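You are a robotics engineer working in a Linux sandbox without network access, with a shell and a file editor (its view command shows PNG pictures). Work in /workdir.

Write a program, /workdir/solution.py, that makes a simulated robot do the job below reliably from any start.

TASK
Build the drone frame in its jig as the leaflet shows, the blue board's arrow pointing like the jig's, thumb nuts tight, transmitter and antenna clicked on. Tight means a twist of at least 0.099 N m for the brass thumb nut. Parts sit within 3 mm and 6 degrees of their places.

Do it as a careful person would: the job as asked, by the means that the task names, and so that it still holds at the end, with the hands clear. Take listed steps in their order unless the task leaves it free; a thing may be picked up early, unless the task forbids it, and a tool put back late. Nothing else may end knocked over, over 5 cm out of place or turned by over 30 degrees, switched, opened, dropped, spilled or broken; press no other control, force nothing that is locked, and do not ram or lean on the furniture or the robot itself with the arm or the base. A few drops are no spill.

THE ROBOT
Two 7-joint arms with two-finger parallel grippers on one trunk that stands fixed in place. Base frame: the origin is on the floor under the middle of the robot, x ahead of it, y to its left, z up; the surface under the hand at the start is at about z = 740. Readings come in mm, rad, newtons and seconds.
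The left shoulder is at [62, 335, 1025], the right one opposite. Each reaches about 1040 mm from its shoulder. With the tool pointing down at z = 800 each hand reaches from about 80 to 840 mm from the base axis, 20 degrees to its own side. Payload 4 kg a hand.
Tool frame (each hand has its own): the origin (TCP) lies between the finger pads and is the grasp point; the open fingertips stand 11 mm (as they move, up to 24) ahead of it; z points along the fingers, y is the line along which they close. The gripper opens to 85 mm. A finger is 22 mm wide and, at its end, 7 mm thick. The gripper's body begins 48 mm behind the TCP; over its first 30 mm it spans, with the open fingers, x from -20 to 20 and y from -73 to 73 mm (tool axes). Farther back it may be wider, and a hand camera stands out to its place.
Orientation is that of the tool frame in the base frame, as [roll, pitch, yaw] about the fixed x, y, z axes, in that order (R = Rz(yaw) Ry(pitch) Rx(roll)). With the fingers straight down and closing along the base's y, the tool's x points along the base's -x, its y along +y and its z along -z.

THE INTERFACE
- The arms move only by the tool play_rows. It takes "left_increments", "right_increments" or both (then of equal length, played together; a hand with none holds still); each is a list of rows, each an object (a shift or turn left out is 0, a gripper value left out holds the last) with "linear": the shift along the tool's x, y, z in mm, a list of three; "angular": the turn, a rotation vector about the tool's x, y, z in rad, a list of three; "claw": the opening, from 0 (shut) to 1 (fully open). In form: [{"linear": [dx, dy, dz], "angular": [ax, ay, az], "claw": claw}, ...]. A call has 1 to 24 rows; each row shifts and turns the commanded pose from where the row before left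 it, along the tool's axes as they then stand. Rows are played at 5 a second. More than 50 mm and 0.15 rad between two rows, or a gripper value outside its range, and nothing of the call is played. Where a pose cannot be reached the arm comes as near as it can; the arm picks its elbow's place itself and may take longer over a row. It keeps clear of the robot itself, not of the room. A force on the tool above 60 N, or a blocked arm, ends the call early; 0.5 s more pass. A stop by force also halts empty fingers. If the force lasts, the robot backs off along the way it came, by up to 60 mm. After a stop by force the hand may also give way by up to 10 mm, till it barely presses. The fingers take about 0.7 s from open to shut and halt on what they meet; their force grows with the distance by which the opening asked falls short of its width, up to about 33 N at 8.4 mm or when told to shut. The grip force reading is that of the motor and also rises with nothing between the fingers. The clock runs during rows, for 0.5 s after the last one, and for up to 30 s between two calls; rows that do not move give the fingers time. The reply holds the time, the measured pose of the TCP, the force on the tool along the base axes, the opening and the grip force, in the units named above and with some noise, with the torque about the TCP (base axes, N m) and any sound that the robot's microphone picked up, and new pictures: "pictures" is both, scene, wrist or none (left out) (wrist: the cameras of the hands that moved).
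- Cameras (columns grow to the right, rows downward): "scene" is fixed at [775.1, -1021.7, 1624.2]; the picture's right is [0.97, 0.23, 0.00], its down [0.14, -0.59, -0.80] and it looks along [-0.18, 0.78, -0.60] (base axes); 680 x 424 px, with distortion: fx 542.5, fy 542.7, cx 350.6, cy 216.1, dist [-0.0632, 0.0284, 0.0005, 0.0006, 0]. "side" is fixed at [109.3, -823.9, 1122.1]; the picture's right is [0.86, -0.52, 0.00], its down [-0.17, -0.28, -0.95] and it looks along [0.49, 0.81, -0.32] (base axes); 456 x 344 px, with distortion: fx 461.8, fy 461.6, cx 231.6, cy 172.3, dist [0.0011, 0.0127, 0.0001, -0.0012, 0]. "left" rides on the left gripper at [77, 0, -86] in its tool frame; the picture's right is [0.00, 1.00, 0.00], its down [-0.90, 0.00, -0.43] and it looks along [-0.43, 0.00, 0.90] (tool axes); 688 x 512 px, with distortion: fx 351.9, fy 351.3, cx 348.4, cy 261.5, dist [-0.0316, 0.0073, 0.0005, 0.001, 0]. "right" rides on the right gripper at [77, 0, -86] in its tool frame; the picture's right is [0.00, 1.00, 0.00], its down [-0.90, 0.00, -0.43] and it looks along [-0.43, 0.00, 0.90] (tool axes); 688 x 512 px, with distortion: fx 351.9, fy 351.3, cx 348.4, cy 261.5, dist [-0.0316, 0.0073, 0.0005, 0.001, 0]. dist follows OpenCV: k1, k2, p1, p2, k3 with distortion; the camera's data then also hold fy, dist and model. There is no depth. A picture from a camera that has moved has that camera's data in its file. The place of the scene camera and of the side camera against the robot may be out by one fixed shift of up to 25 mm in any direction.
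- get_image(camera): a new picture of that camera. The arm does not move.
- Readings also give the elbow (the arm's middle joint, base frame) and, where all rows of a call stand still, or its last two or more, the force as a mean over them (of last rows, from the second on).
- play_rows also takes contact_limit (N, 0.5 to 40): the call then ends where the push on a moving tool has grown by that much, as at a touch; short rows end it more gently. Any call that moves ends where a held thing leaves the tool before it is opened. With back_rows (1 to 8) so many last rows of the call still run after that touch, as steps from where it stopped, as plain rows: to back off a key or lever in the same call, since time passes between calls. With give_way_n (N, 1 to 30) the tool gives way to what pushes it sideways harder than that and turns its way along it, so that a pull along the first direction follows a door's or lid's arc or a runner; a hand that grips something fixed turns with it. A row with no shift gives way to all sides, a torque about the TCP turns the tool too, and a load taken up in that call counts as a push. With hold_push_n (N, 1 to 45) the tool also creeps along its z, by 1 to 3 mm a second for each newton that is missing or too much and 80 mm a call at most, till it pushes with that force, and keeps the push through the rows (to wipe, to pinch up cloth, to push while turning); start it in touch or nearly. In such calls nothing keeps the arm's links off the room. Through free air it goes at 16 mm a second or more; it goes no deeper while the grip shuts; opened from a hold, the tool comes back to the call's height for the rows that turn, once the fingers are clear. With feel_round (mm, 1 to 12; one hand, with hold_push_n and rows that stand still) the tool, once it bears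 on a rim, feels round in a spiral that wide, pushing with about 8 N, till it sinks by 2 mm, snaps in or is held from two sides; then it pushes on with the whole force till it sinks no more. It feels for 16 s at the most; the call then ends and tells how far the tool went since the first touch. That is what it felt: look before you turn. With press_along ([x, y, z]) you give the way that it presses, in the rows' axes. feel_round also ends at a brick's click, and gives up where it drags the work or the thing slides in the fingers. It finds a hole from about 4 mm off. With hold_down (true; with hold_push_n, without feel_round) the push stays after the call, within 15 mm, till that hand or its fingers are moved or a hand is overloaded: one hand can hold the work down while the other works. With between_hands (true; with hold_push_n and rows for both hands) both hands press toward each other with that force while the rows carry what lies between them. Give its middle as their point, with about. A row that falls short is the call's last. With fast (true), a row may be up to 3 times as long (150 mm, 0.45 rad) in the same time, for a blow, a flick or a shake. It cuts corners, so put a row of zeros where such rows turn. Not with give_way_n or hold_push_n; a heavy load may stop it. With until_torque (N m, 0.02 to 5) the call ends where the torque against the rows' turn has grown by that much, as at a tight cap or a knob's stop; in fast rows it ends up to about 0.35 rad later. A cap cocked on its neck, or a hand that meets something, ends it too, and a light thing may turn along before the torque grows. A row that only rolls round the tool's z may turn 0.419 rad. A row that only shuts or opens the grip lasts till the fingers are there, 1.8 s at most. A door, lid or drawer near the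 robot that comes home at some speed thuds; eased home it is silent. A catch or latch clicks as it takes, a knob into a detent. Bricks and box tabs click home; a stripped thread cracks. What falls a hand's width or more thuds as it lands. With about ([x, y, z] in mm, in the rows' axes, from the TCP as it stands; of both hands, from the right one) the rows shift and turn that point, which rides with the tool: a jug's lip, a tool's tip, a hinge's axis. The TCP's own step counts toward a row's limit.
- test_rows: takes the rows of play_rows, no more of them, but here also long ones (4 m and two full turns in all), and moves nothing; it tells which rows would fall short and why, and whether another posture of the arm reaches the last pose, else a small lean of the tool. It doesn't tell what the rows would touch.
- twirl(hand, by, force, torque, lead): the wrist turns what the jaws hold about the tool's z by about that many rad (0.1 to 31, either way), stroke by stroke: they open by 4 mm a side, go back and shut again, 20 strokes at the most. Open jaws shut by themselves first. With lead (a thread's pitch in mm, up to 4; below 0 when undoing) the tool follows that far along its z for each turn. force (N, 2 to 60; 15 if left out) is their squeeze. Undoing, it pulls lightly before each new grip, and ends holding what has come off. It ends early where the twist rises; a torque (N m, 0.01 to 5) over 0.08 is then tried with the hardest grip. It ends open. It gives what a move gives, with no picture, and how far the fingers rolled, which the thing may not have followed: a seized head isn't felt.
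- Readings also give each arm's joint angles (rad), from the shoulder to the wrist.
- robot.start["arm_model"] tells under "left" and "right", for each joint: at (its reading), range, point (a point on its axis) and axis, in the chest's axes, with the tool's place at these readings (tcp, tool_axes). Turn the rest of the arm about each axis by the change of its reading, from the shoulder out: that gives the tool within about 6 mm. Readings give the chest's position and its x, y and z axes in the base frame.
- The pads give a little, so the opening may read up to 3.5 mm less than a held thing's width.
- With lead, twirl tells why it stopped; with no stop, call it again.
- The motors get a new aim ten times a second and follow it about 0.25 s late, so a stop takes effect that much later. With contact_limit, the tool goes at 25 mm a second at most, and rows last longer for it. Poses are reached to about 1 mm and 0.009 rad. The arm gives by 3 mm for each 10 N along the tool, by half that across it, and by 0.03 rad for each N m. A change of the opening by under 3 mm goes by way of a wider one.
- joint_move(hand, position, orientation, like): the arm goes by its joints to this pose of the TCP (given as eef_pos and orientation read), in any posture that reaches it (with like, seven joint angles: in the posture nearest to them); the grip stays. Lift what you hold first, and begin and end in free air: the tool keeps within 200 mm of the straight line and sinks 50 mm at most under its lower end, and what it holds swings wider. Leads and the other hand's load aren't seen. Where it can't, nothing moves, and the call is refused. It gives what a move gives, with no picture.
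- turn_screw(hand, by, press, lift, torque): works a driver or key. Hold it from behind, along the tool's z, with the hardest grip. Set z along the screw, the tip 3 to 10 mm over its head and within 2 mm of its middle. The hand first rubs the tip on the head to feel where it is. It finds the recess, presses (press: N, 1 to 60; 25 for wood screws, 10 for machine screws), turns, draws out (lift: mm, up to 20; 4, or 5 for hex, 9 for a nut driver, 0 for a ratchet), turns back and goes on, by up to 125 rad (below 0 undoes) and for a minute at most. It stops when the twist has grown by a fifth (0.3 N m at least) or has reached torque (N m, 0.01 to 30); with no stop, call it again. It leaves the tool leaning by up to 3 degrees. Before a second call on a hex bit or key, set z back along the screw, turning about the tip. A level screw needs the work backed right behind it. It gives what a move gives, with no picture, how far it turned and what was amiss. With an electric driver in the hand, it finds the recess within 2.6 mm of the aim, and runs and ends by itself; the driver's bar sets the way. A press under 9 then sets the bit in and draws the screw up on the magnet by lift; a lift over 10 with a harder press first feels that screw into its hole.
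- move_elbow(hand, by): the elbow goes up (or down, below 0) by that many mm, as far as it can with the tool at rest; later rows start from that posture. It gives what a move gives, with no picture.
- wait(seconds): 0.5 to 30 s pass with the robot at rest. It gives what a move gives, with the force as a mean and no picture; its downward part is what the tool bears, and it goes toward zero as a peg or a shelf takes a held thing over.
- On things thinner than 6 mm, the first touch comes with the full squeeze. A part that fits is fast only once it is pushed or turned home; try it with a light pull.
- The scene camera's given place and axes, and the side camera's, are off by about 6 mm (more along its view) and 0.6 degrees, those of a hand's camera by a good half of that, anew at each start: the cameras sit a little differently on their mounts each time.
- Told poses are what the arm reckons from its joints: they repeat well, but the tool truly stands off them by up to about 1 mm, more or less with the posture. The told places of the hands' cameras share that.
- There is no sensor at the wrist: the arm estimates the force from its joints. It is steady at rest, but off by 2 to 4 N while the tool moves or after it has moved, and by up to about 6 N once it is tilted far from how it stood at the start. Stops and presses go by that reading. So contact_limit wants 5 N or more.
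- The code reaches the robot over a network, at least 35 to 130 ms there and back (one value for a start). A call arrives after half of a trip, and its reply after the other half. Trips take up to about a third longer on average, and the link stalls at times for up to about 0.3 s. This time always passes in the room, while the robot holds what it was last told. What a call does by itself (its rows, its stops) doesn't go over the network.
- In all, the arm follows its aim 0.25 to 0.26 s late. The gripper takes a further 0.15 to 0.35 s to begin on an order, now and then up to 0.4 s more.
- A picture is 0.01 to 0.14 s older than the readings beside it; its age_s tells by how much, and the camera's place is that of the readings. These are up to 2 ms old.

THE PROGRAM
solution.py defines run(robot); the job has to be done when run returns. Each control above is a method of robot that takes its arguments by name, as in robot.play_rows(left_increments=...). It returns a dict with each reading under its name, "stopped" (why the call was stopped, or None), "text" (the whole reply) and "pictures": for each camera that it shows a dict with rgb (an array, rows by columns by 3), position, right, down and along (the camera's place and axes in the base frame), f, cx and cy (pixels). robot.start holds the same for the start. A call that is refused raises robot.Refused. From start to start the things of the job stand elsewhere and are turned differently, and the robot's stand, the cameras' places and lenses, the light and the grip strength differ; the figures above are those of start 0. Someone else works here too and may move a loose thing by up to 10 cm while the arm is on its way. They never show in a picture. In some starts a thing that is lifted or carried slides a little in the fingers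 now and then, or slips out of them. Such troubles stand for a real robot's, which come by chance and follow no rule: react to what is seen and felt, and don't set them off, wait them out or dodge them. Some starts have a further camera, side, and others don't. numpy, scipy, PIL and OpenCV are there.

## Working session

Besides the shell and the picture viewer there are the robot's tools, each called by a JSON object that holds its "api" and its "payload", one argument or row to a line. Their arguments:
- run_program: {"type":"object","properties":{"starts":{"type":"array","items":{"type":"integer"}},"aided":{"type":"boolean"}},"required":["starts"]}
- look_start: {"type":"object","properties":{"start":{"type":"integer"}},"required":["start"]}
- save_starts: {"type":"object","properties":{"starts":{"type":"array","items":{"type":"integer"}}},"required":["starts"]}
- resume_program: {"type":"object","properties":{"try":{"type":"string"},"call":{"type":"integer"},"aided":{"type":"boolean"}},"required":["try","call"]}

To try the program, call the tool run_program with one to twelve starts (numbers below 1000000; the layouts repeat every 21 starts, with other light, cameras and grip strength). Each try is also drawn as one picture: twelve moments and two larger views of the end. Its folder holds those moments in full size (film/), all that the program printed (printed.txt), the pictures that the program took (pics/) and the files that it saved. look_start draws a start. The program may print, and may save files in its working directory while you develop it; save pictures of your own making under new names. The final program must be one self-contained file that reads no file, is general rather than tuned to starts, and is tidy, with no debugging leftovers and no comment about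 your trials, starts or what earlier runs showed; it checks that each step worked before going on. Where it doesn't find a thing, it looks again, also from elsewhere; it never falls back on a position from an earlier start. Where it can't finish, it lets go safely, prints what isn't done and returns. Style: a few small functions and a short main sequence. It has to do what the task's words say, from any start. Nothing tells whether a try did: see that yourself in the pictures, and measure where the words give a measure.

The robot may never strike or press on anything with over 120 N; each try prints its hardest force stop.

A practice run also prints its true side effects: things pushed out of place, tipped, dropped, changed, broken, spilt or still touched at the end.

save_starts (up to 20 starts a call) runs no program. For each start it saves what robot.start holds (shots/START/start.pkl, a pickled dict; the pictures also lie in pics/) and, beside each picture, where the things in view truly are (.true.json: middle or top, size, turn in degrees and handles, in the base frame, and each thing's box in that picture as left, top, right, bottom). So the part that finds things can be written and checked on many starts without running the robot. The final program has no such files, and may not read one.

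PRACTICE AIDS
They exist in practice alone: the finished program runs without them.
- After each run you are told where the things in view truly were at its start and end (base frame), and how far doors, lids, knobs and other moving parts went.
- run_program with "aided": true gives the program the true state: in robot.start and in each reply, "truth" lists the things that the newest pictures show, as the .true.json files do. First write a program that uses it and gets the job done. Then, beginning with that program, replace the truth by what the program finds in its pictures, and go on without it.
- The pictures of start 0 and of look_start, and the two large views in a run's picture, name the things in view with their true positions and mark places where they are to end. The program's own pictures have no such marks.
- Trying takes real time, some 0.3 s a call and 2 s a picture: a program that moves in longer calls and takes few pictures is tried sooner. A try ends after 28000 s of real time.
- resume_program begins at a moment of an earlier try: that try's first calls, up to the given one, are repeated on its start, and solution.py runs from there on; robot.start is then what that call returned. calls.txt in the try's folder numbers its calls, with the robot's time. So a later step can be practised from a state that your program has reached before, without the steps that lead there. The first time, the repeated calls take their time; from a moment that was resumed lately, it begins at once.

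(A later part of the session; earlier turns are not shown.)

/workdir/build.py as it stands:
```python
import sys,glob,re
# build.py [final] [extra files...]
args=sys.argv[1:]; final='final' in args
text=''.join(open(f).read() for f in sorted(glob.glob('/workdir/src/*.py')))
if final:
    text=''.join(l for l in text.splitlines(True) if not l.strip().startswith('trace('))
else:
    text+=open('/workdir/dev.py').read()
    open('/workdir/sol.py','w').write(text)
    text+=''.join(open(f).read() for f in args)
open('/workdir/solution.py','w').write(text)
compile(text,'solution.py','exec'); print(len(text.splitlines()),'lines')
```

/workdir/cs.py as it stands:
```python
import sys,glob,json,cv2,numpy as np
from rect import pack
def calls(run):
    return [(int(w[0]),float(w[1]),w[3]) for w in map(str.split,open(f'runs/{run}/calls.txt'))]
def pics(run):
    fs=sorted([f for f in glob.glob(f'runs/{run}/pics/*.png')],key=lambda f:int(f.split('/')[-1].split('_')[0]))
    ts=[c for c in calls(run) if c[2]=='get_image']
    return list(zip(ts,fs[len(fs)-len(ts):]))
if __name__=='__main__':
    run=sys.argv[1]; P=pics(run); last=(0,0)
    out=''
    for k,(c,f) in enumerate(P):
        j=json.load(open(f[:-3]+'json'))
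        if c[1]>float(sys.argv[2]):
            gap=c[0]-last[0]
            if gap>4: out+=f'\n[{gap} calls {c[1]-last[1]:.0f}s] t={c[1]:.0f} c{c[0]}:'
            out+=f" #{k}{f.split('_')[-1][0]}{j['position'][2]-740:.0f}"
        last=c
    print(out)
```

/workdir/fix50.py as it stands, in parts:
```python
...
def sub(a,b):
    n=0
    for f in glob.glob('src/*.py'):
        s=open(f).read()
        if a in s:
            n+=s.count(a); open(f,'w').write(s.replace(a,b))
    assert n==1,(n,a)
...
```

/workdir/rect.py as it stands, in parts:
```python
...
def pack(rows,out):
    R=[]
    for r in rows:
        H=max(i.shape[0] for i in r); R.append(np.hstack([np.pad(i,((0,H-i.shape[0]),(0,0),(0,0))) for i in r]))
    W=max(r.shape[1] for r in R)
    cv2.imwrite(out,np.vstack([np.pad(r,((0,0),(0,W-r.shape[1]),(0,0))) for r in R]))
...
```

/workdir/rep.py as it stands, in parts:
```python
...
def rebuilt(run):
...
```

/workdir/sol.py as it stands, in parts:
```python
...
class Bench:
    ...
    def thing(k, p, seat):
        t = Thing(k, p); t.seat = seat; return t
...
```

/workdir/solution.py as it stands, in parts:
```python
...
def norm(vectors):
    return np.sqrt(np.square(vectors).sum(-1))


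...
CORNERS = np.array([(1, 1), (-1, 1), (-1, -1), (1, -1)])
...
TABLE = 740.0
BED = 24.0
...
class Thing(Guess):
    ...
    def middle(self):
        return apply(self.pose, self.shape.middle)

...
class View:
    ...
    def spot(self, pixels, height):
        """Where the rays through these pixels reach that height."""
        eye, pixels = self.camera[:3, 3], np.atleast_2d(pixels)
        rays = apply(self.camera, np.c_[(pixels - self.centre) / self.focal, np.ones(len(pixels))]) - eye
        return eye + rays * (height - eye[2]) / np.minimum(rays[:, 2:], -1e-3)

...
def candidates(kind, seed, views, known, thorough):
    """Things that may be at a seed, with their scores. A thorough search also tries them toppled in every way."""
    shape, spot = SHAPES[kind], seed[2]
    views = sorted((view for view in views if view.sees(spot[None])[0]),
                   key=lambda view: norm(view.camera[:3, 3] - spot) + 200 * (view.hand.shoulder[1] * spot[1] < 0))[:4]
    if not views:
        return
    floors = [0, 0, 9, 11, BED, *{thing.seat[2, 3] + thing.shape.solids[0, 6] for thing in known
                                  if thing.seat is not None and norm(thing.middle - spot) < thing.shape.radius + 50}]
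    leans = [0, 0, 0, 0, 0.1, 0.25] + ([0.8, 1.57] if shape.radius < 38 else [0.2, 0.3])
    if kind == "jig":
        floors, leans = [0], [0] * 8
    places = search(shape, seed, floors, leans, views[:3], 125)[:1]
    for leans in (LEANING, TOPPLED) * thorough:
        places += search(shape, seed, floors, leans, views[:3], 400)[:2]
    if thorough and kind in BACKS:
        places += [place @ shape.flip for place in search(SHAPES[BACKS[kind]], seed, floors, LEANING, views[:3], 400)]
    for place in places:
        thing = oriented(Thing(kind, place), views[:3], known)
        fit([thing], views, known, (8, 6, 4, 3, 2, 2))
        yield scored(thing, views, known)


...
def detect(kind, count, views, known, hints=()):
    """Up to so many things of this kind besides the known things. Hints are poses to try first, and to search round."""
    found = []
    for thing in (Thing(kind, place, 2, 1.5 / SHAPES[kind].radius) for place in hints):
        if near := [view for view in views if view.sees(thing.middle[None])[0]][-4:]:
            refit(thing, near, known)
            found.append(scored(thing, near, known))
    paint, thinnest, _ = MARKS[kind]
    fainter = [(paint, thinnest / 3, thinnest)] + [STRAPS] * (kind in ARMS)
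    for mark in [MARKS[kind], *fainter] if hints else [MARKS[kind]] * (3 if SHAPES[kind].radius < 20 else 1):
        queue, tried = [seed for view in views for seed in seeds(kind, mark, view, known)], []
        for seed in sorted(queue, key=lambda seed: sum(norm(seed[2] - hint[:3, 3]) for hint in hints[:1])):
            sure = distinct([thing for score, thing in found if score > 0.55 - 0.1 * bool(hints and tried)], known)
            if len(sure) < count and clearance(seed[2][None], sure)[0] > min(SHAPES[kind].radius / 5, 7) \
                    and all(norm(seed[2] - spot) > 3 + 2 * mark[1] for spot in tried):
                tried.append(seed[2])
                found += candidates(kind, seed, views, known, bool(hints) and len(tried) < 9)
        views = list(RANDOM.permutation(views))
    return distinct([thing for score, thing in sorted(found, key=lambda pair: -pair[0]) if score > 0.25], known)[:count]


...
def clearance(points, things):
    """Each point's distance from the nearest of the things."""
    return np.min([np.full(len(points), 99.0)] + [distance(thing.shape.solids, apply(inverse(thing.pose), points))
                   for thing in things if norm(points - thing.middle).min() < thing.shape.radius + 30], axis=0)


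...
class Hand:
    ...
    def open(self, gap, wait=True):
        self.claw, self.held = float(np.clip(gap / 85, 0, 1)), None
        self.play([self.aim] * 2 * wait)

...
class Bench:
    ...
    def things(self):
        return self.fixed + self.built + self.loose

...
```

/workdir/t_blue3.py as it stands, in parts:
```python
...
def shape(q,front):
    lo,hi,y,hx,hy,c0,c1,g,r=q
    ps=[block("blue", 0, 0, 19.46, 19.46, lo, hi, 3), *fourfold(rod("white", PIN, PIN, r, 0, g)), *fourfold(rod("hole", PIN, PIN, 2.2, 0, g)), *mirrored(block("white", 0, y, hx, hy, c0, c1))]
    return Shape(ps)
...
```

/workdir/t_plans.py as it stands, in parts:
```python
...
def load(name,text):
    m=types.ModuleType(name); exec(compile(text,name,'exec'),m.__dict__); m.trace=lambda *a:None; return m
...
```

View /workdir/view/a.png

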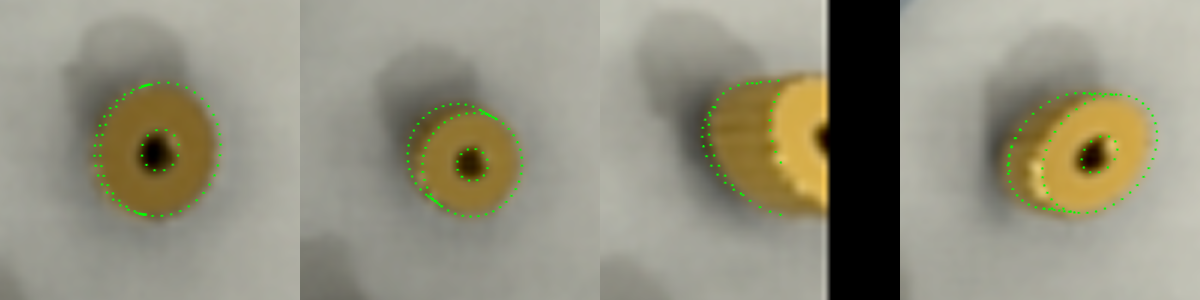

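```bash
cd /workdir && export OMP_NUM_THREADS=1 && python - <<'E'
exec(open('fix50.py').read().split("sub('''")[0])
sub('''    floors = [0, 0, 9, 11, BED, *{thing.seat[2, 3] + thing.shape.solids[0, 6] for thing in known
                                  if thing.seat is not None and norm(thing.middle - spot) < thing.shape.radius + 50}]
''','''    on_jig = clearance(np.c_[spot[:2] + CORNERS * shape.radius, [TABLE + 4] * 4], known[:1]).max() < 0
    tiers = {thing.seat[2, 3] + thing.shape.solids[0, 6] for thing in known
             if thing.seat is not None and norm(thing.middle - spot) < thing.shape.radius + 50}
    floors = [9 * on_jig, 9 * on_jig, 9, 11, BED, *tiers]
''')
sub('''    """Up to so many things of this kind besides the known things. Hints are poses to try first, and to search round."""
''','''    """Up to so many things of this kind besides the known things. Hints are poses to try first, and to search round.

    Without hints, small things get further tries, starting from other pictures.
    """
''')
E
python build.py && python build.py final && cat > t250.py <<'E'
from rep import *
b,P=rebuilt('049_start250')
known=[t for t in b.things if t.kind in ('jig','leaflet','spacer','top plate','red board','blue board','antenna')]
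for i in range(10): t=time.time(); print([t.middle.round().tolist() for t in detect('nut',4,b.views,known)],round(time.time()-t,1))
E
(python t250.py; rm /tmp/049_start250.pkl; python rep.py 049_start250) > /tmp/a.txt 2>&1 & sleep 1; cd /workdir; rm /tmp/049_start243.pkl; time python rep.py 049_start243; wait; cat /tmp/a.txt; diff final_049.py solution.py; awk 'length>127' solution.py | wc -l
```

```text
1822 lines
1728 lines
[<jig [639.91 -49.20 740.04 y-89.6 t0.1,-0.1]>, <leaflet [834.92 -51.00 740.48 y-89.7 t0.4,-60.1]>, <spacer [738.66 -540.34 740.36 y178.8 t-0.2,-0.1]>, <spacer [424.56 -295.80 739.69 y20.2 t0.1,0.1]>, <spacer [587.80 -405.49 748.60 y-15.5 t-0.3,0.3]>, <spacer [616.86 -148.94 749.89 y49.3 t0.0,0.0]>, <top plate [753.50 189.75 753.22 y-85.6 t-0.2,-0.1]>, <red board [548.28 347.14 750.31 y-103.4 t0.1,0.8]>, <blue board [383.03 111.16 739.06 y81.0 t-2.4,-3.7]>, <antenna [892.77 -323.33 739.08 y89.4 t0.0,0.0]>, <nut [330.58 -184.72 739.02 y-108.1 t1.8,0.6]>, <nut [394.01 -119.02 739.12 y70.1 t0.7,2.1]>, <nut [469.29 -529.66 739.86 y-135.0 t-3.2,0.9]>, <nut [497.80 -350.68 739.73 y-87.2 t1.0,2.1]>, <camera [873.58 253.75 740.12 y-47.3 t0.6,0.1]>, <orange arm [788.06 -313.23 739.68 y95.4 t-0.1,-0.0]>, <orange arm [438.82 -371.44 739.51 y-126.3 t-0.3,0.1]>, <silver arm [703.43 -303.68 739.41 y94.9 t-0.1,-0.3]>, <silver arm [622.21 -330.10 739.33 y80.8 t-0.1,-0.1]>, <middle plate [721.91 131.37 754.21 y131.8 t3.9,-2.6]>, <transmitter [606.13 328.52 749.82 y167.2 t0.6,1.6]>, <bottom plate [520.95 18.51 747.61 y133.7 t0.2,-6.5]>]
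[[484.0, -462.0, 746.0], [701.0, 55.0, 755.0], [562.0, -285.0, 746.0], [558.0, -137.0, 748.0]] 3.0
[[701.0, 55.0, 755.0], [484.0, -462.0, 746.0], [562.0, -285.0, 745.0], [558.0, -137.0, 748.0]] 1.0
[[701.0, 55.0, 755.0], [484.0, -462.0, 746.0], [562.0, -285.0, 745.0], [558.0, -137.0, 748.0]] 1.4
[[701.0, 55.0, 755.0], [562.0, -285.0, 745.0], [484.0, -462.0, 746.0], [558.0, -137.0, 748.0]] 1.3
[[701.0, 55.0, 755.0], [484.0, -462.0, 746.0], [562.0, -285.0, 746.0], [558.0, -137.0, 748.0]] 0.7
[[484.0, -462.0, 746.0], [701.0, 55.0, 755.0], [562.0, -285.0, 745.0], [558.0, -137.0, 748.0]] 0.9
[[701.0, 55.0, 755.0], [484.0, -462.0, 746.0], [562.0, -285.0, 745.0], [558.0, -137.0, 748.0]] 0.7
[[701.0, 55.0, 755.0], [562.0, -285.0, 745.0], [484.0, -462.0, 746.0], [558.0, -136.0, 747.0]] 1.4
[[701.0, 55.0, 755.0], [484.0, -462.0, 746.0], [562.0, -285.0, 745.0], [558.0, -137.0, 748.0]] 1.4
[[484.0, -462.0, 746.0], [701.0, 55.0, 755.0], [562.0, -285.0, 745.0], [558.0, -137.0, 748.0]] 1.4
[<jig [637.98 0.08 740.04 y-89.8 t-0.0,0.0]>, <leaflet [822.91 25.57 739.99 y-93.8 t-4.1,-59.9]>, <spacer [416.07 -235.04 739.52 y114.7 t0.2,0.4]>, <spacer [363.31 -262.36 739.44 y-14.0 t0.0,0.5]>, <spacer [793.56 -385.66 740.00 y27.6 t-0.0,-0.3]>, <spacer [719.00 -18.50 748.73 y-55.1 t0.9,0.2]>, <top plate [732.08 247.76 753.75 y-86.9 t3.6,0.1]>, <red board [568.05 362.85 749.76 y-90.2 t0.4,0.8]>, <blue board [557.34 256.05 748.05 y-138.0 t18.9,0.7]>, <antenna [706.43 -190.29 740.18 y141.8 t0.2,0.0]>, <nut [561.78 -284.43 739.70 y-43.9 t1.7,0.0]>, <nut [483.63 -462.54 739.81 y-165.6 t-2.1,2.0]>, <nut [700.36 53.91 747.52 y-127.7 t-5.4,2.2]>, <nut [557.87 -131.32 747.75 y-95.9 t86.6,0.8]>, <camera [897.12 437.22 737.72 y-27.9 t0.6,0.3]>, <orange arm [595.79 -204.41 739.30 y159.6 t0.2,0.2]>, <orange arm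 [651.25 -191.67 739.61 y-90.7 t-0.4,0.3]>, <silver arm [762.86 -280.04 740.01 y2.3 t-0.4,-0.3]>, <silver arm [404.78 24.32 739.31 y-89.5 t-0.2,-0.0]>, <middle plate [682.17 185.24 752.01 y-133.7 t3.1,0.6]>, <transmitter [473.28 45.42 739.73 y-154.2 t-1.0,0.9]>, <bottom plate [435.44 297.73 738.59 y76.7 t-0.1,0.1]>]
681,682c681,684
<     floors = [0, 0, 9, 11, BED, *{thing.seat[2, 3] + thing.shape.solids[0, 6] for thing in known
<                                   if thing.seat is not None and norm(thing.middle - spot) < thing.shape.radius + 50}]
---
>     on_jig = clearance(np.c_[spot[:2] + CORNERS * shape.radius, [TABLE + 4] * 4], known[:1]).max() < 0
>     tiers = {thing.seat[2, 3] + thing.shape.solids[0, 6] for thing in known
>              if thing.seat is not None and norm(thing.middle - spot) < thing.shape.radius + 50}
>     floors = [9 * on_jig, 9 * on_jig, 9, 11, BED, *tiers]
708c710,713
<     """Up to so many things of this kind besides the known things. Hints are poses to try first, and to search round."""
---
>     """Up to so many things of this kind besides the known things. Hints are poses to try first, and to search round.
> 
>     Without hints, small things get further tries, starting from other pictures.
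>     """
715c720,721
<     for mark in [MARKS[kind]] + ([(paint, thinnest / 3, thinnest)] + [STRAPS] * (kind in ARMS)) * bool(hints):
---
>     fainter = [(paint, thinnest / 3, thinnest)] + [STRAPS] * (kind in ARMS)
>     for mark in [MARKS[kind], *fainter] if hints else [MARKS[kind]] * (3 if SHAPES[kind].radius < 20 else 1):
722a729
>         views = list(RANDOM.permutation(views))
1207c1214,1216
<     awry = 5 * leans + 99 * (leans > (0.01 if part.kind in FASTENED else 0.41))
---
>     # An arm that is taken aslant by its motor gets swung round by the finger over its beam.
>     aslant = (part.kind in ARMS) & (np.abs(poses[:, 0, 1] * poses[:, 1, 1]) > 0.4)
>     awry = 5 * leans + 99 * (aslant | (leans > (0.01 if part.kind in FASTENED else 0.41)))
1449c1458,1460
<     view = hand.look()
---
>     view, spin = hand.look(), (0.015, 0.015, 0.1 if part.kind in ARMS else 0.015)
>     if part.kind in ARMS and not view.sees(part.pose[None, :3, 3])[0]:
>         view = bench.onlooker(part.middle).look_at(part.middle, 230)
1451c1462
<     guesses = [(bench.frame @ seat, (0.7, 0.7, 1), 0.015, 0.05), (part.pose, (4, 4, 0.5), 0.015, 0)]
---
>     guesses = [(bench.frame @ seat, (0.7, 0.7, 1), 0.015, 0.05), (part.pose, (4, 4, 0.5), spin, 0)]
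3
real	0m40.750s
user	0m39.768s
sys	0m0.231s
```

```bash
cd /workdir && cp solution.py final_050.py && for d in runs/049_* runs/046_* runs/047_* runs/048_*; do echo $d $(ls -tr --time-style=+%H:%M -l $d/pics | awk 'NR==2{a=$6} END{print a,$6}') $(stat -c %y $d/solution.py $d/film.png | cut -c12-16) $(wc -l < $d/calls.txt); done
```

```text
runs/049_start242 00:00 00:00 10:24 00:00 794
runs/049_start243 00:00 00:00 10:24 00:00 846
runs/049_start244 00:00 00:00 10:24 00:00 737
runs/049_start245 00:00 00:00 10:25 00:00 821
runs/049_start246 00:00 00:00 10:21 00:00 790
runs/049_start247 00:00 00:00 10:24 00:00 1473
runs/049_start248 00:00 00:00 10:25 00:00 1007
runs/049_start249 00:00 00:00 10:21 00:00 2311
runs/049_start250 00:00 00:00 10:21 00:00 1331
runs/049_start251 00:00 00:00 10:21 00:00 1147
runs/046_start230 00:00 00:00 09:08 00:00 1161
runs/046_start231 00:00 00:00 09:08 00:00 803
runs/046_start232 00:00 00:00 09:08 00:00 1862
runs/046_start233 00:00 00:00 09:09 00:00 1310
runs/046_start234 00:00 00:00 09:08 00:00 877
runs/046_start235 00:00 00:00 09:08 00:00 754
runs/046_start236 00:00 00:00 09:09 00:00 1745
runs/046_start237 00:00 00:00 09:08 00:00 785
runs/046_start238 00:00 00:00 09:09 00:00 1558
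runs/046_start239 00:00 00:00 09:08 00:00 107
runs/046_start240 00:00 00:00 09:08 00:00 765
runs/046_start241 00:00 00:00 09:09 00:00 973
runs/047_*
runs/048_start239 00:00 00:00 10:16 00:00 145
ls: cannot access 'runs/047_*/pics': No such file or directory
stat: cannot statx 'runs/047_*/solution.py': No such file or directory
stat: cannot statx 'runs/047_*/film.png': No such file or directory
bash: runs/047_*/calls.txt: No such file or directory
```

{"api": "run_program", "payload": {
  "starts": [264,271,252,255,256,258]
}}

```text
start 264: the program ran to its end; ended at 1902 s after 857 calls; force stops 0; side effects: none; picture: runs/051_start264/film.png
truly, at the start (base frame, mm): bottom plate middle [517.0, 19.0, 773.0], turned 133.0 degrees; middle plate middle [719.0, 130.0, 764.0], turned 132.0 degrees; top plate middle [752.0, 189.0, 754.0], turned -86.0 degrees; orange motor arm middle [785.0, -272.0, 757.0], turned 95.0 degrees; orange motor arm middle [416.0, -404.0, 757.0], turned -126.0 degrees; silver motor arm middle [631.0, -289.0, 757.0], turned 81.0 degrees; silver motor arm middle [701.0, -262.0, 757.0], turned 95.0 degrees; purple spacer middle [426.0, -295.0, 755.0], turned -74.0 degrees; purple spacer middle [617.0, -148.0, 764.0], turned 9.0 degrees; purple spacer middle [740.0, -540.0, 755.0], turned -17.0 degrees; purple spacer middle [589.0, -405.0, 763.0], turned -50.0 degrees; red speed controller middle [546.0, 346.0, 754.0], turned -104.0 degrees; blue flight controller middle [380.0, 111.0, 744.0], turned 80.0 degrees; orange camera middle [879.0, 244.0, 750.0], turned -48.0 degrees; brass thumb nut middle [396.0, -119.0, 745.0], turned 98.0 degrees; brass thumb nut middle [333.0, -185.0, 745.0], turned 78.0 degrees
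truly, at the end (base frame, mm): bottom plate middle [638.0, -50.0, 789.0], turned 90.0 degrees; middle plate middle [638.0, -50.0, 783.0], turned -90.0 degrees; top plate middle [638.0, -50.0, 805.0], turned -90.0 degrees; orange motor arm middle [690.0, -119.0, 784.0], turned -40.0 degrees; orange motor arm middle [586.0, -119.0, 784.0], turned -140.0 degrees; silver motor arm middle [585.0, 19.0, 784.0], turned 140.0 degrees; silver motor arm middle [691.0, 19.0, 784.0], turned 40.0 degrees; purple spacer middle [659.0, -92.0, 789.0], turned -45.0 degrees; purple spacer middle [617.0, -8.0, 789.0], turned 162.0 degrees; purple spacer middle [617.0, -92.0, 789.0], turned 90.0 degrees; purple spacer middle [659.0, -8.0, 789.0], turned -29.0 degrees; red speed controller middle [638.0, -50.0, 777.0], turned -90.0 degrees; blue flight controller middle [638.0, -50.0, 785.0], turned -90.0 degrees; orange camera middle [639.0, -105.0, 784.0], turned -90.0 degrees; brass thumb nut middle [659.0, -92.0, 811.0], turned 56.0 degrees; brass thumb nut middle [617.0, -8.0, 811.0], turned 74.0 degrees
The frame is built.

start 271: the program ran to its end; ended at 2184 s after 988 calls; force stops 0; side effects: none; picture: runs/051_start271/film.png
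truly, at the start (base frame, mm): bottom plate middle [436.0, 299.0, 765.0], turned 77.0 degrees; middle plate middle [683.0, 186.0, 764.0], turned -134.0 degrees; top plate middle [732.0, 249.0, 756.0], turned -87.0 degrees; orange motor arm middle [555.0, -190.0, 757.0], turned 160.0 degrees; orange motor arm middle [649.0, -233.0, 757.0], turned -91.0 degrees; silver motor arm middle [404.0, -17.0, 757.0], turned -90.0 degrees; silver motor arm middle [802.0, -279.0, 757.0], turned 2.0 degrees; purple spacer middle [414.0, -235.0, 755.0], turned 36.0 degrees; purple spacer middle [792.0, -386.0, 755.0], turned 110.0 degrees; purple spacer middle [718.0, -19.0, 764.0], turned 154.0 degrees; purple spacer middle [362.0, -263.0, 755.0], turned -78.0 degrees; red speed controller middle [569.0, 364.0, 754.0], turned -90.0 degrees; blue flight controller middle [558.0, 256.0, 753.0], turned -139.0 degrees; orange camera middle [907.0, 432.0, 750.0], turned -28.0 degrees; brass thumb nut middle [556.0, -137.0, 747.0], turned 179.0 degrees; brass thumb nut middle [701.0, 56.0, 754.0], turned 70.0 degrees
truly, at the end (base frame, mm): bottom plate middle [638.0, 1.0, 789.0], turned 90.0 degrees; middle plate middle [638.0, 1.0, 783.0], turned -90.0 degrees; top plate middle [638.0, 1.0, 805.0], turned -90.0 degrees; orange motor arm middle [691.0, -67.0, 784.0], turned -39.0 degrees; orange motor arm middle [586.0, -68.0, 784.0], turned -140.0 degrees; silver motor arm middle [691.0, 70.0, 784.0], turned 40.0 degrees; silver motor arm middle [585.0, 69.0, 784.0], turned 141.0 degrees; purple spacer middle [659.0, 43.0, 789.0], turned 86.0 degrees; purple spacer middle [618.0, -41.0, 789.0], turned 136.0 degrees; purple spacer middle [660.0, -41.0, 789.0], turned 135.0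 degrees; purple spacer middle [617.0, 43.0, 789.0], turned -42.0 degrees; red speed controller middle [638.0, 1.0, 777.0], turned -90.0 degrees; blue flight controller middle [639.0, 1.0, 785.0], turned -90.0 degrees; orange camera middle [639.0, -53.0, 784.0], turned -89.0 degrees; brass thumb nut middle [617.0, 43.0, 811.0], turned 52.0 degrees; brass thumb nut middle [659.0, 43.0, 811.0], turned -78.0 degrees
The frame is built.

start 252: the program ran to its end; ended at 1825 s after 814 calls; force stops 0; side effects: none; picture: runs/051_start252/film.png
truly, at the start (base frame, mm): bottom plate middle [419.0, 146.0, 770.0], turned -169.0 degrees; middle plate middle [455.0, 264.0, 751.0], turned 174.0 degrees; top plate middle [673.0, 354.0, 754.0], turned -92.0 degrees; orange motor arm middle [515.0, -140.0, 757.0], turned -88.0 degrees; orange motor arm middle [595.0, -119.0, 757.0], turned -120.0 degrees; silver motor arm middle [362.0, -96.0, 757.0], turned -68.0 degrees; silver motor arm middle [688.0, -138.0, 757.0], turned -92.0 degrees; purple spacer middle [654.0, -377.0, 755.0], turned -144.0 degrees; purple spacer middle [792.0, -128.0, 755.0], turned 69.0 degrees; purple spacer middle [455.0, -277.0, 763.0], turned -1.0 degrees; purple spacer middle [670.0, 24.0, 764.0], turned -99.0 degrees; red speed controller middle [508.0, 450.0, 754.0], turned -72.0 degrees; blue flight controller middle [342.0, 457.0, 744.0], turned -177.0 degrees; orange camera middle [787.0, 471.0, 750.0], turned -151.0 degrees; brass thumb nut middle [760.0, -348.0, 745.0], turned -49.0 degrees; brass thumb nut middle [352.0, -318.0, 745.0], turned 34.0 degrees
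truly, at the end (base frame, mm): bottom plate middle [588.0, 100.0, 789.0], turned -90.0 degrees; middle plate middle [588.0, 100.0, 783.0], turned -90.0 degrees; top plate middle [588.0, 100.0, 805.0], turned -90.0 degrees; orange motor arm middle [536.0, 31.0, 784.0], turned -140.0 degrees; orange motor arm middle [641.0, 31.0, 784.0], turned -40.0 degrees; silver motor arm middle [536.0, 168.0, 784.0], turned 140.0 degrees; silver motor arm middle [640.0, 169.0, 784.0], turned 41.0 degrees; purple spacer middle [567.0, 58.0, 789.0], turned -105.0 degrees; purple spacer middle [609.0, 141.0, 789.0], turned 130.0 degrees; purple spacer middle [567.0, 142.0, 789.0], turned 48.0 degrees; purple spacer middle [609.0, 58.0, 789.0], turned -66.0 degrees; red speed controller middle [588.0, 100.0, 777.0], turned 180.0 degrees; blue flight controller middle [588.0, 100.0, 785.0], turned -90.0 degrees; orange camera middle [588.0, 46.0, 784.0], turned -90.0 degrees; brass thumb nut middle [567.0, 58.0, 811.0], turned -18.0 degrees; brass thumb nut middle [567.0, 142.0, 811.0], turned 40.0 degrees
The frame is built.

start 255: the program ran to its end; ended at 1712 s after 750 calls; force stops 0; side effects: none; picture: runs/051_start255/film.png
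truly, at the start (base frame, mm): bottom plate middle [398.0, 135.0, 770.0], turned -28.0 degrees; middle plate middle [394.0, 369.0, 751.0], turned -99.0 degrees; top plate middle [721.0, 332.0, 754.0], turned -97.0 degrees; orange motor arm middle [655.0, -123.0, 757.0], turned -116.0 degrees; orange motor arm middle [317.0, -49.0, 757.0], turned 44.0 degrees; silver motor arm middle [363.0, -210.0, 757.0], turned 50.0 degrees; silver motor arm middle [743.0, 178.0, 757.0], turned 95.0 degrees; purple spacer middle [813.0, -210.0, 755.0], turned 94.0 degrees; purple spacer middle [480.0, -374.0, 755.0], turned -69.0 degrees; purple spacer middle [665.0, 14.0, 764.0], turned -9.0 degrees; purple spacer middle [442.0, -221.0, 755.0], turned -3.0 degrees; red speed controller middle [447.0, 490.0, 754.0], turned -88.0 degrees; blue flight controller middle [761.0, 515.0, 744.0], turned 72.0 degrees; orange camera middle [683.0, 495.0, 750.0], turned -172.0 degrees; brass thumb nut middle [687.0, -308.0, 753.0], turned -61.0 degrees; brass thumb nut middle [745.0, -133.0, 745.0], turned -53.0 degrees
truly, at the end (base frame, mm): bottom plate middle [588.0, 100.0, 789.0], turned 90.0 degrees; middle plate middle [588.0, 101.0, 783.0], turned -90.0 degrees; top plate middle [588.0, 101.0, 805.0], turned 90.0 degrees; orange motor arm middle [640.0, 31.0, 784.0], turned -41.0 degrees; orange motor arm middle [536.0, 31.0, 784.0], turned -139.0 degrees; silver motor arm middle [535.0, 169.0, 784.0], turned 141.0 degrees; silver motor arm middle [641.0, 168.0, 784.0], turned 39.0 degrees; purple spacer middle [567.0, 143.0, 789.0], turned 114.0 degrees; purple spacer middle [567.0, 59.0, 789.0], turned -13.0 degrees; purple spacer middle [609.0, 58.0, 789.0], turned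 0.0 degrees; purple spacer middle [609.0, 143.0, 789.0], turned 23.0 degrees; red speed controller middle [588.0, 101.0, 777.0], turned -90.0 degrees; blue flight controller middle [588.0, 101.0, 785.0], turned -90.0 degrees; orange camera middle [588.0, 46.0, 784.0], turned -91.0 degrees; brass thumb nut middle [567.0, 58.0, 811.0], turned -88.0 degrees; brass thumb nut middle [567.0, 142.0, 811.0], turned -87.0 degrees
The frame is built.

start 256: the program ran to its end; ended at 1637 s after 709 calls; force stops 0; side effects: none; picture: runs/051_start256/film.png
truly, at the start (base frame, mm): bottom plate middle [398.0, 44.0, 765.0], turned 76.0 degrees; middle plate middle [511.0, 206.0, 763.0], turned 100.0 degrees; top plate middle [672.0, 200.0, 754.0], turned -91.0 degrees; orange motor arm middle [460.0, -238.0, 757.0], turned 27.0 degrees; orange motor arm middle [556.0, -523.0, 757.0], turned -153.0 degrees; silver motor arm middle [590.0, -266.0, 757.0], turned 75.0 degrees; silver motor arm middle [665.0, -290.0, 757.0], turned -95.0 degrees; purple spacer middle [321.0, -441.0, 755.0], turned 142.0 degrees; purple spacer middle [372.0, -398.0, 755.0], turned 4.0 degrees; purple spacer middle [528.0, -325.0, 755.0], turned 158.0 degrees; purple spacer middle [499.0, -319.0, 755.0], turned -102.0 degrees; red speed controller middle [581.0, 376.0, 754.0], turned -85.0 degrees; blue flight controller middle [863.0, 284.0, 744.0], turned -62.0 degrees; orange camera middle [750.0, 227.0, 750.0], turned 11.0 degrees; brass thumb nut middle [741.0, -202.0, 745.0], turned 7.0 degrees; brass thumb nut middle [810.0, -410.0, 745.0], turned -19.0 degrees
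truly, at the end (base frame, mm): bottom plate middle [588.0, -50.0, 789.0], turned 90.0 degrees; middle plate middle [588.0, -50.0, 783.0], turned -90.0 degrees; top plate middle [588.0, -50.0, 805.0], turned -90.0 degrees; orange motor arm middle [640.0, -119.0, 784.0], turned -40.0 degrees; orange motor arm middle [536.0, -119.0, 784.0], turned -139.0 degrees; silver motor arm middle [640.0, 19.0, 784.0], turned 40.0 degrees; silver motor arm middle [534.0, 18.0, 784.0], turned 141.0 degrees; purple spacer middle [567.0, -92.0, 789.0], turned -180.0 degrees; purple spacer middle [567.0, -8.0, 789.0], turned 51.0 degrees; purple spacer middle [609.0, -92.0, 789.0], turned -137.0 degrees; purple spacer middle [609.0, -8.0, 789.0], turned -84.0 degrees; red speed controller middle [588.0, -50.0, 777.0], turned 0.0 degrees; blue flight controller middle [587.0, -50.0, 785.0], turned -90.0 degrees; orange camera middle [588.0, -103.0, 784.0], turned -90.0 degrees; brass thumb nut middle [567.0, -8.0, 811.0], turned -5.0 degrees; brass thumb nut middle [567.0, -92.0, 811.0], turned -3.0 degrees
The frame is built.

start 258: the program ran to its end; ended at 1809 s after 792 calls; force stops 0; side effects: none; picture: runs/051_start258/film.png
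truly, at the start (base frame, mm): bottom plate middle [426.0, 128.0, 771.0], turned -95.0 degrees; middle plate middle [546.0, 167.0, 763.0], turned 102.0 degrees; top plate middle [672.0, 145.0, 754.0], turned -90.0 degrees; orange motor arm middle [688.0, -262.0, 757.0], turned -111.0 degrees; orange motor arm middle [400.0, -153.0, 757.0], turned 26.0 degrees; silver motor arm middle [430.0, -64.0, 757.0], turned -9.0 degrees; silver motor arm middle [765.0, -252.0, 757.0], turned 93.0 degrees; purple spacer middle [631.0, -171.0, 764.0], turned -14.0 degrees; purple spacer middle [491.0, -145.0, 755.0], turned -150.0 degrees; purple spacer middle [795.0, -367.0, 755.0], turned 16.0 degrees; purple spacer middle [515.0, -294.0, 755.0], turned -101.0 degrees; red speed controller middle [548.0, 313.0, 754.0], turned -91.0 degrees; blue flight controller middle [740.0, 338.0, 744.0], turned -78.0 degrees; orange camera middle [959.0, 233.0, 750.0], turned -35.0 degrees; brass thumb nut middle [513.0, -398.0, 753.0], turned 76.0 degrees; brass thumb nut middle [724.0, -519.0, 745.0], turned -37.0 degrees
truly, at the end (base frame, mm): bottom plate middle [638.0, -49.0, 789.0], turned -90.0 degrees; middle plate middle [638.0, -49.0, 783.0], turned -89.0 degrees; top plate middle [638.0, -49.0, 805.0], turned -90.0 degrees; orange motor arm middle [691.0, -117.0, 784.0], turned -39.0 degrees; orange motor arm middle [586.0, -118.0, 784.0], turned -139.0 degrees; silver motor arm middle [691.0, 20.0, 784.0], turned 40.0 degrees; silver motor arm middle [585.0, 19.0, 784.0], turned 141.0 degrees; purple spacer middle [660.0, -91.0, 789.0], turned -44.0 degrees; purple spacer middle [659.0, -7.0, 789.0], turned -159.0 degrees; purple spacer middle [618.0, -91.0, 789.0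], turned 45.0 degrees; purple spacer middle [617.0, -7.0, 789.0], turned -93.0 degrees; red speed controller middle [638.0, -49.0, 777.0], turned -89.0 degrees; blue flight controller middle [638.0, -49.0, 785.0], turned -90.0 degrees; orange camera middle [638.0, -104.0, 784.0], turned -90.0 degrees; brass thumb nut middle [659.0, -7.0, 811.0], turned 59.0 degrees; brass thumb nut middle [617.0, -91.0, 811.0], turned 16.0 degrees
The frame is built.
```

```bash
cd /workdir && export OMP_NUM_THREADS=1 && cmp solution.py runs/051_start264/solution.py && echo same && cat > endv.py <<'E'
from cs import *
runs=['049_start248','049_start249','049_start251']+[f'051_start{s}' for s in (264,271,252,255,256,258)]
A,B=[],[]
for r in runs:
    im=cv2.imread(pics(r)[-1][1]); im=(255*(im/255)**0.75).astype('uint8')[40:440,110:590]
    im=cv2.resize(im,(432,360)); cv2.putText(im,r[-3:],(5,20),0,0.7,(0,255,255),2); A.append(im)
    big=cv2.imread(f'runs/{r}/film.png'); H=big.shape[0]; part=big[H*3//5:,:640]
    m=(part[...,0]>230)&(part[...,1]<40)&(part[...,2]>230); ys,xs=np.nonzero(m)
    end=cv2.imread(sorted(glob.glob(f'runs/{r}/film/*.png'))[-1]); s=end.shape[1]/640
    c=np.array([np.median(xs),np.median(ys)])*s; k=432/(170*s)
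    im=cv2.warpAffine(end,np.array([[k,0,216-k*c[0]],[0,k,190-k*c[1]]]),(432,360),flags=cv2.INTER_CUBIC)
    im=(255*(im/255)**0.75).astype('uint8'); cv2.putText(im,r[-3:],(5,20),0,0.7,(0,255,255),2); B.append(im)
pack([A[i:i+3] for i in (0,3,6)],'view/a.png'); pack([B[i:i+3] for i in (0,3,6)],'view/b.png')
E
python endv.py; for r in 049_start248 049_start249 049_start250 049_start251 051_start264 051_start271 051_start252 051_start255 051_start256 051_start258; do echo $r $(python cs.py $r 100 | tr '\n' ' ' | grep -oE '( #[0-9]+[lr]2[678][0-9]){4}' | awk '{print $1}' | tr '\n' ' '); done; grep -n "#" solution.py | grep -v -- "-----" | cut -c1-160
```

```text
same
049_start248 #56r275 #60r275 #71r274 #75r274
049_start249 #62r276 #66l274 #77l274 #81l274 #92l274 #96l276 #107l274 #111l274 #122l274 #126l275 #137l274 #141l276 #152l275 #156l274 #167l274 #171l274 #182l273 #186l275 #197l274 #201l275
049_start250 #33r280 #64l275 #68l274 #153l277 #159l277 #165l278 #172l278 #178l277 #184l277 #190l277 #196l277 #202l275 #210l277 #216l274 #226l278 #236l277 #242l278 #250l274 #256r279
049_start251 #59r275 #63r275 #74r274 #78r275 #100l280
051_start264 #80r279 #131r275 #139l275
051_start271 #64l273 #68l274
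051_start252 #29l274 #35l274
051_start255 #57l275
051_start256
051_start258
306:# How many ways round a part fits its seat.
308:# What a part looks like when it lies upside down.
545:# For each kind: the paint that gives it away, and the least and greatest half width of a patch of it.
958:# The leaflet's steps: each part and its seat in the jig, whose arrow is its x axis.
1132:# Where a part can be held: x, y, the hand's yaws, width, height of the fingertips and of the part there, drawback.
1214:    # An arm that is taken aslant by its motor gets swung round by the finger over its beam.
1302:# How far above its seat a part first meets what guides it.
```

View /workdir/view/b.png

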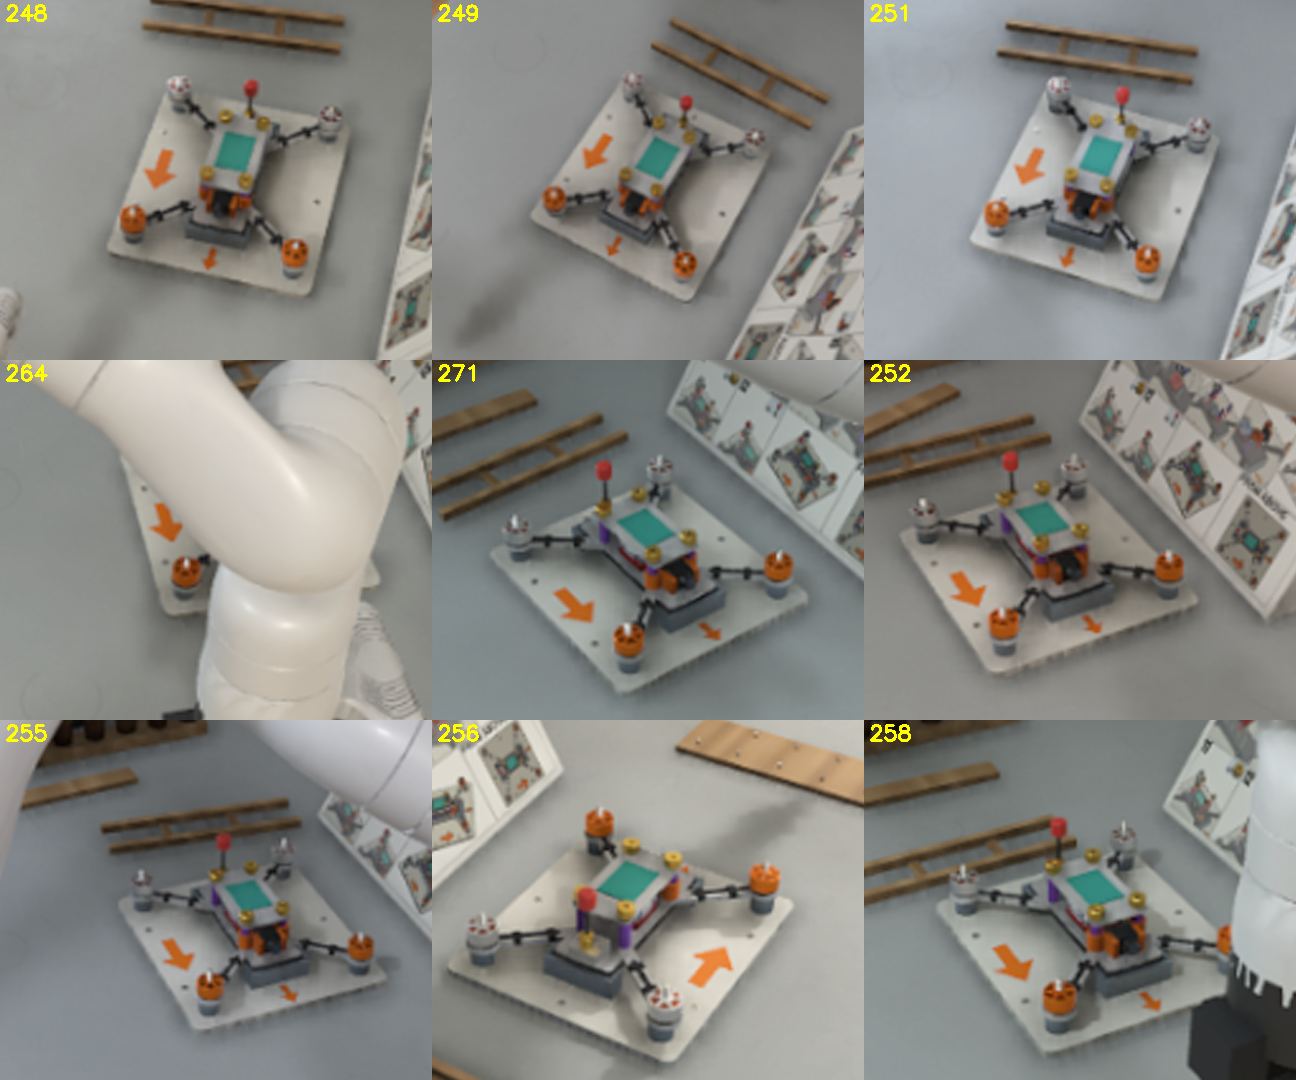

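View /workdir/view/a.png

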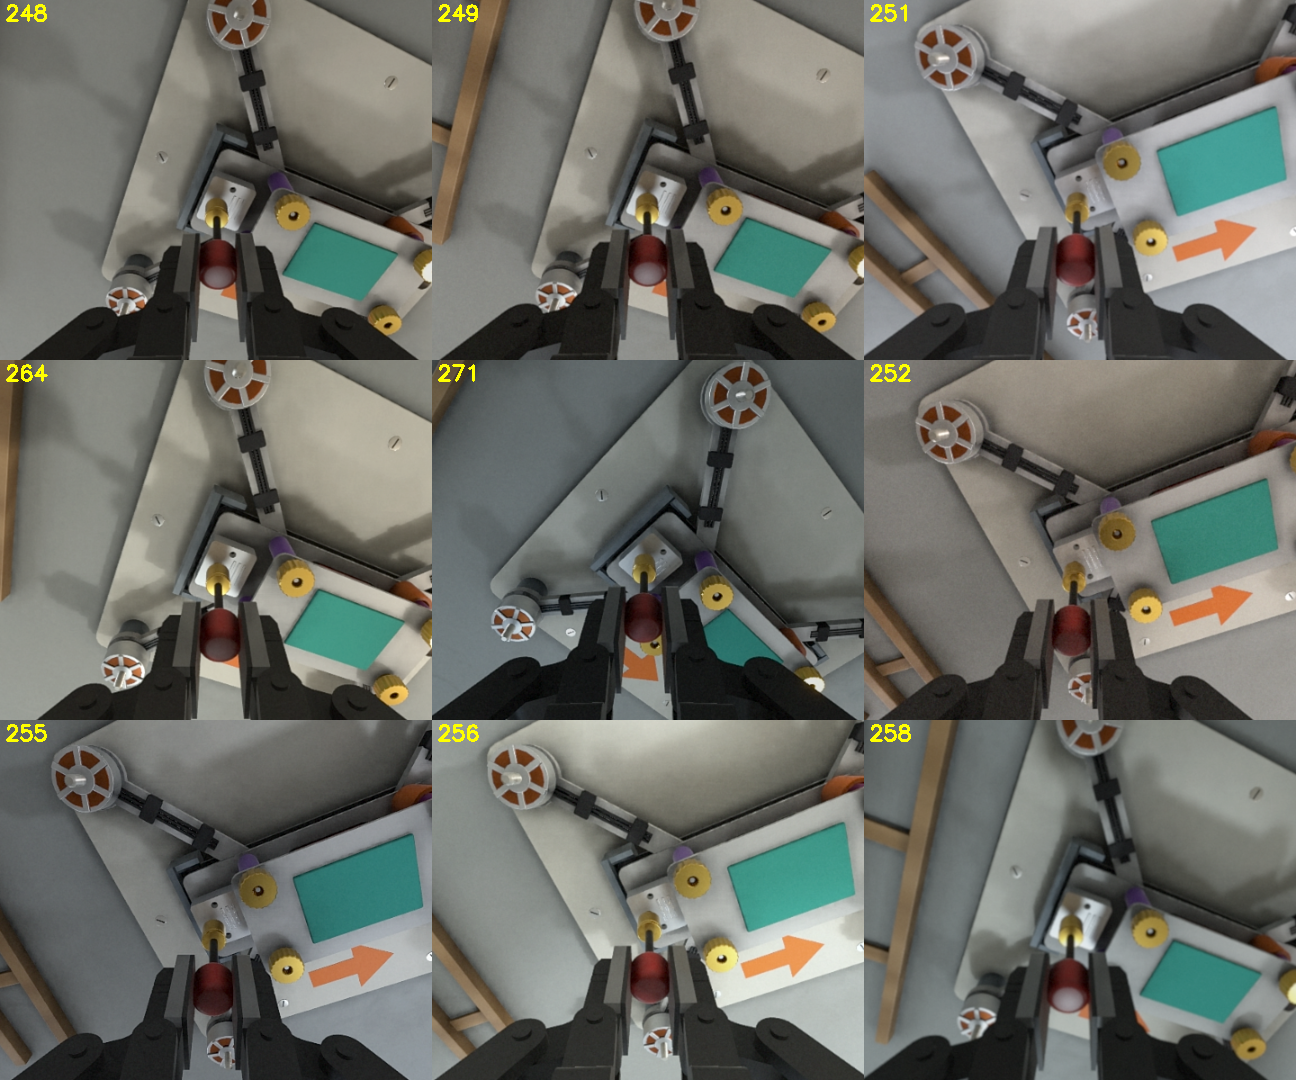

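```bash
cd /workdir && export OMP_NUM_THREADS=1 && cat > slips.py <<'E'
from cs import *
rows=[]
for r,k in (('051_start264',80),('051_start264',131),('051_start264',139),('051_start252',29),('051_start252',35),('051_start255',57),('049_start251',100),('049_start250',33)):
    P=pics(r); row=[]
    print(r,k,[(i,P[i][0][0]-P[i-1][0][0],round(json.load(open(P[i][1][:-3]+'json'))['position'][2]-740)) for i in range(k-3,k+7)])
    for i in (k-2,k-1,k+4,k+5):
        im=cv2.imread(P[i][1]); im=cv2.resize((255*(im/255)**0.75).astype('uint8')[20:400,130:570],(200,173),interpolation=cv2.INTER_AREA)
        cv2.putText(im,f'{r[-3:]} {i}',(5,15),0,0.5,(0,255,255),2); row.append(im)
    rows.append(row)
pack([rows[i]+rows[i+1] for i in (0,2,4,6)],'view/a.png')
E
python slips.py
```

```text
051_start264 80 [(77, 6, 200), (78, 3, 215), (79, 3, 168), (80, 13, 279), (81, 3, 275), (82, 3, 274), (83, 3, 278), (84, 3, 216), (85, 3, 161), (86, 8, 208)]
051_start264 131 [(128, 22, 337), (129, 3, 218), (130, 3, 150), (131, 10, 275), (132, 3, 274), (133, 3, 274), (134, 3, 274), (135, 3, 211), (136, 3, 140), (137, 10, 148)]
051_start264 139 [(136, 3, 140), (137, 10, 148), (138, 8, 158), (139, 4, 275), (140, 3, 274), (141, 3, 274), (142, 3, 274), (143, 3, 211), (144, 3, 143), (145, 8, 197)]
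051_start252 29 [(26, 8, 144), (27, 7, 202), (28, 3, 149), (29, 15, 274), (30, 3, 274), (31, 3, 274), (32, 3, 279), (33, 4, 217), (34, 3, 157), (35, 9, 274)]
051_start252 35 [(32, 3, 279), (33, 4, 217), (34, 3, 157), (35, 9, 274), (36, 3, 274), (37, 3, 274), (38, 3, 277), (39, 3, 161), (40, 3, 96), (41, 8, 76)]
051_start255 57 [(54, 8, 181), (55, 3, 216), (56, 3, 151), (57, 4, 275), (58, 3, 274), (59, 3, 275), (60, 3, 275), (61, 3, 200), (62, 3, 136), (63, 8, 185)]
049_start251 100 [(97, 13, 185), (98, 3, 217), (99, 3, 145), (100, 10, 280), (101, 3, 276), (102, 3, 274), (103, 3, 280), (104, 3, 216), (105, 3, 145), (106, 9, 174)]
049_start250 33 [(30, 3, 155), (31, 6, 190), (32, 3, 214), (33, 3, 280), (34, 3, 275), (35, 3, 275), (36, 3, 279), (37, 3, 216), (38, 4, 146), (39, 8, 193)]
```

View /workdir/view/a.png

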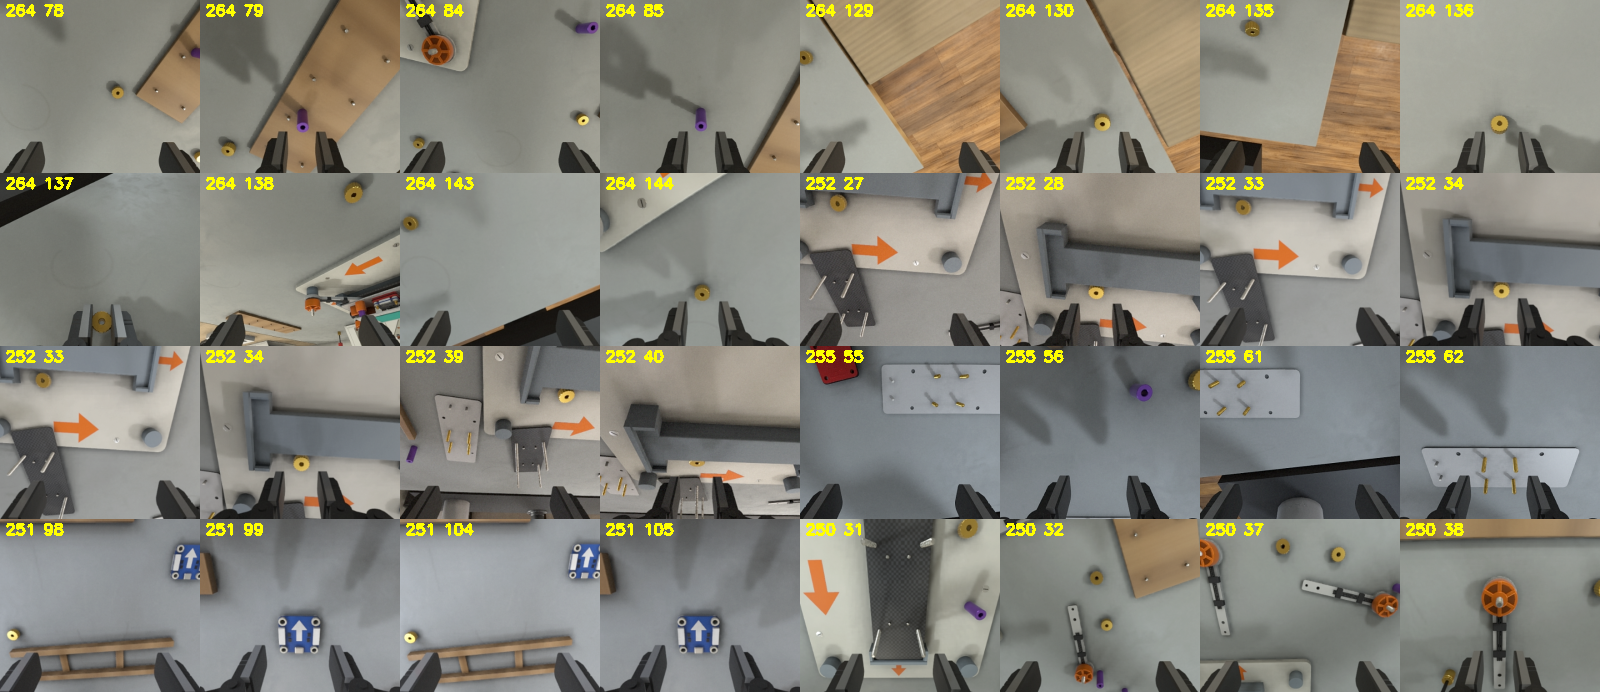

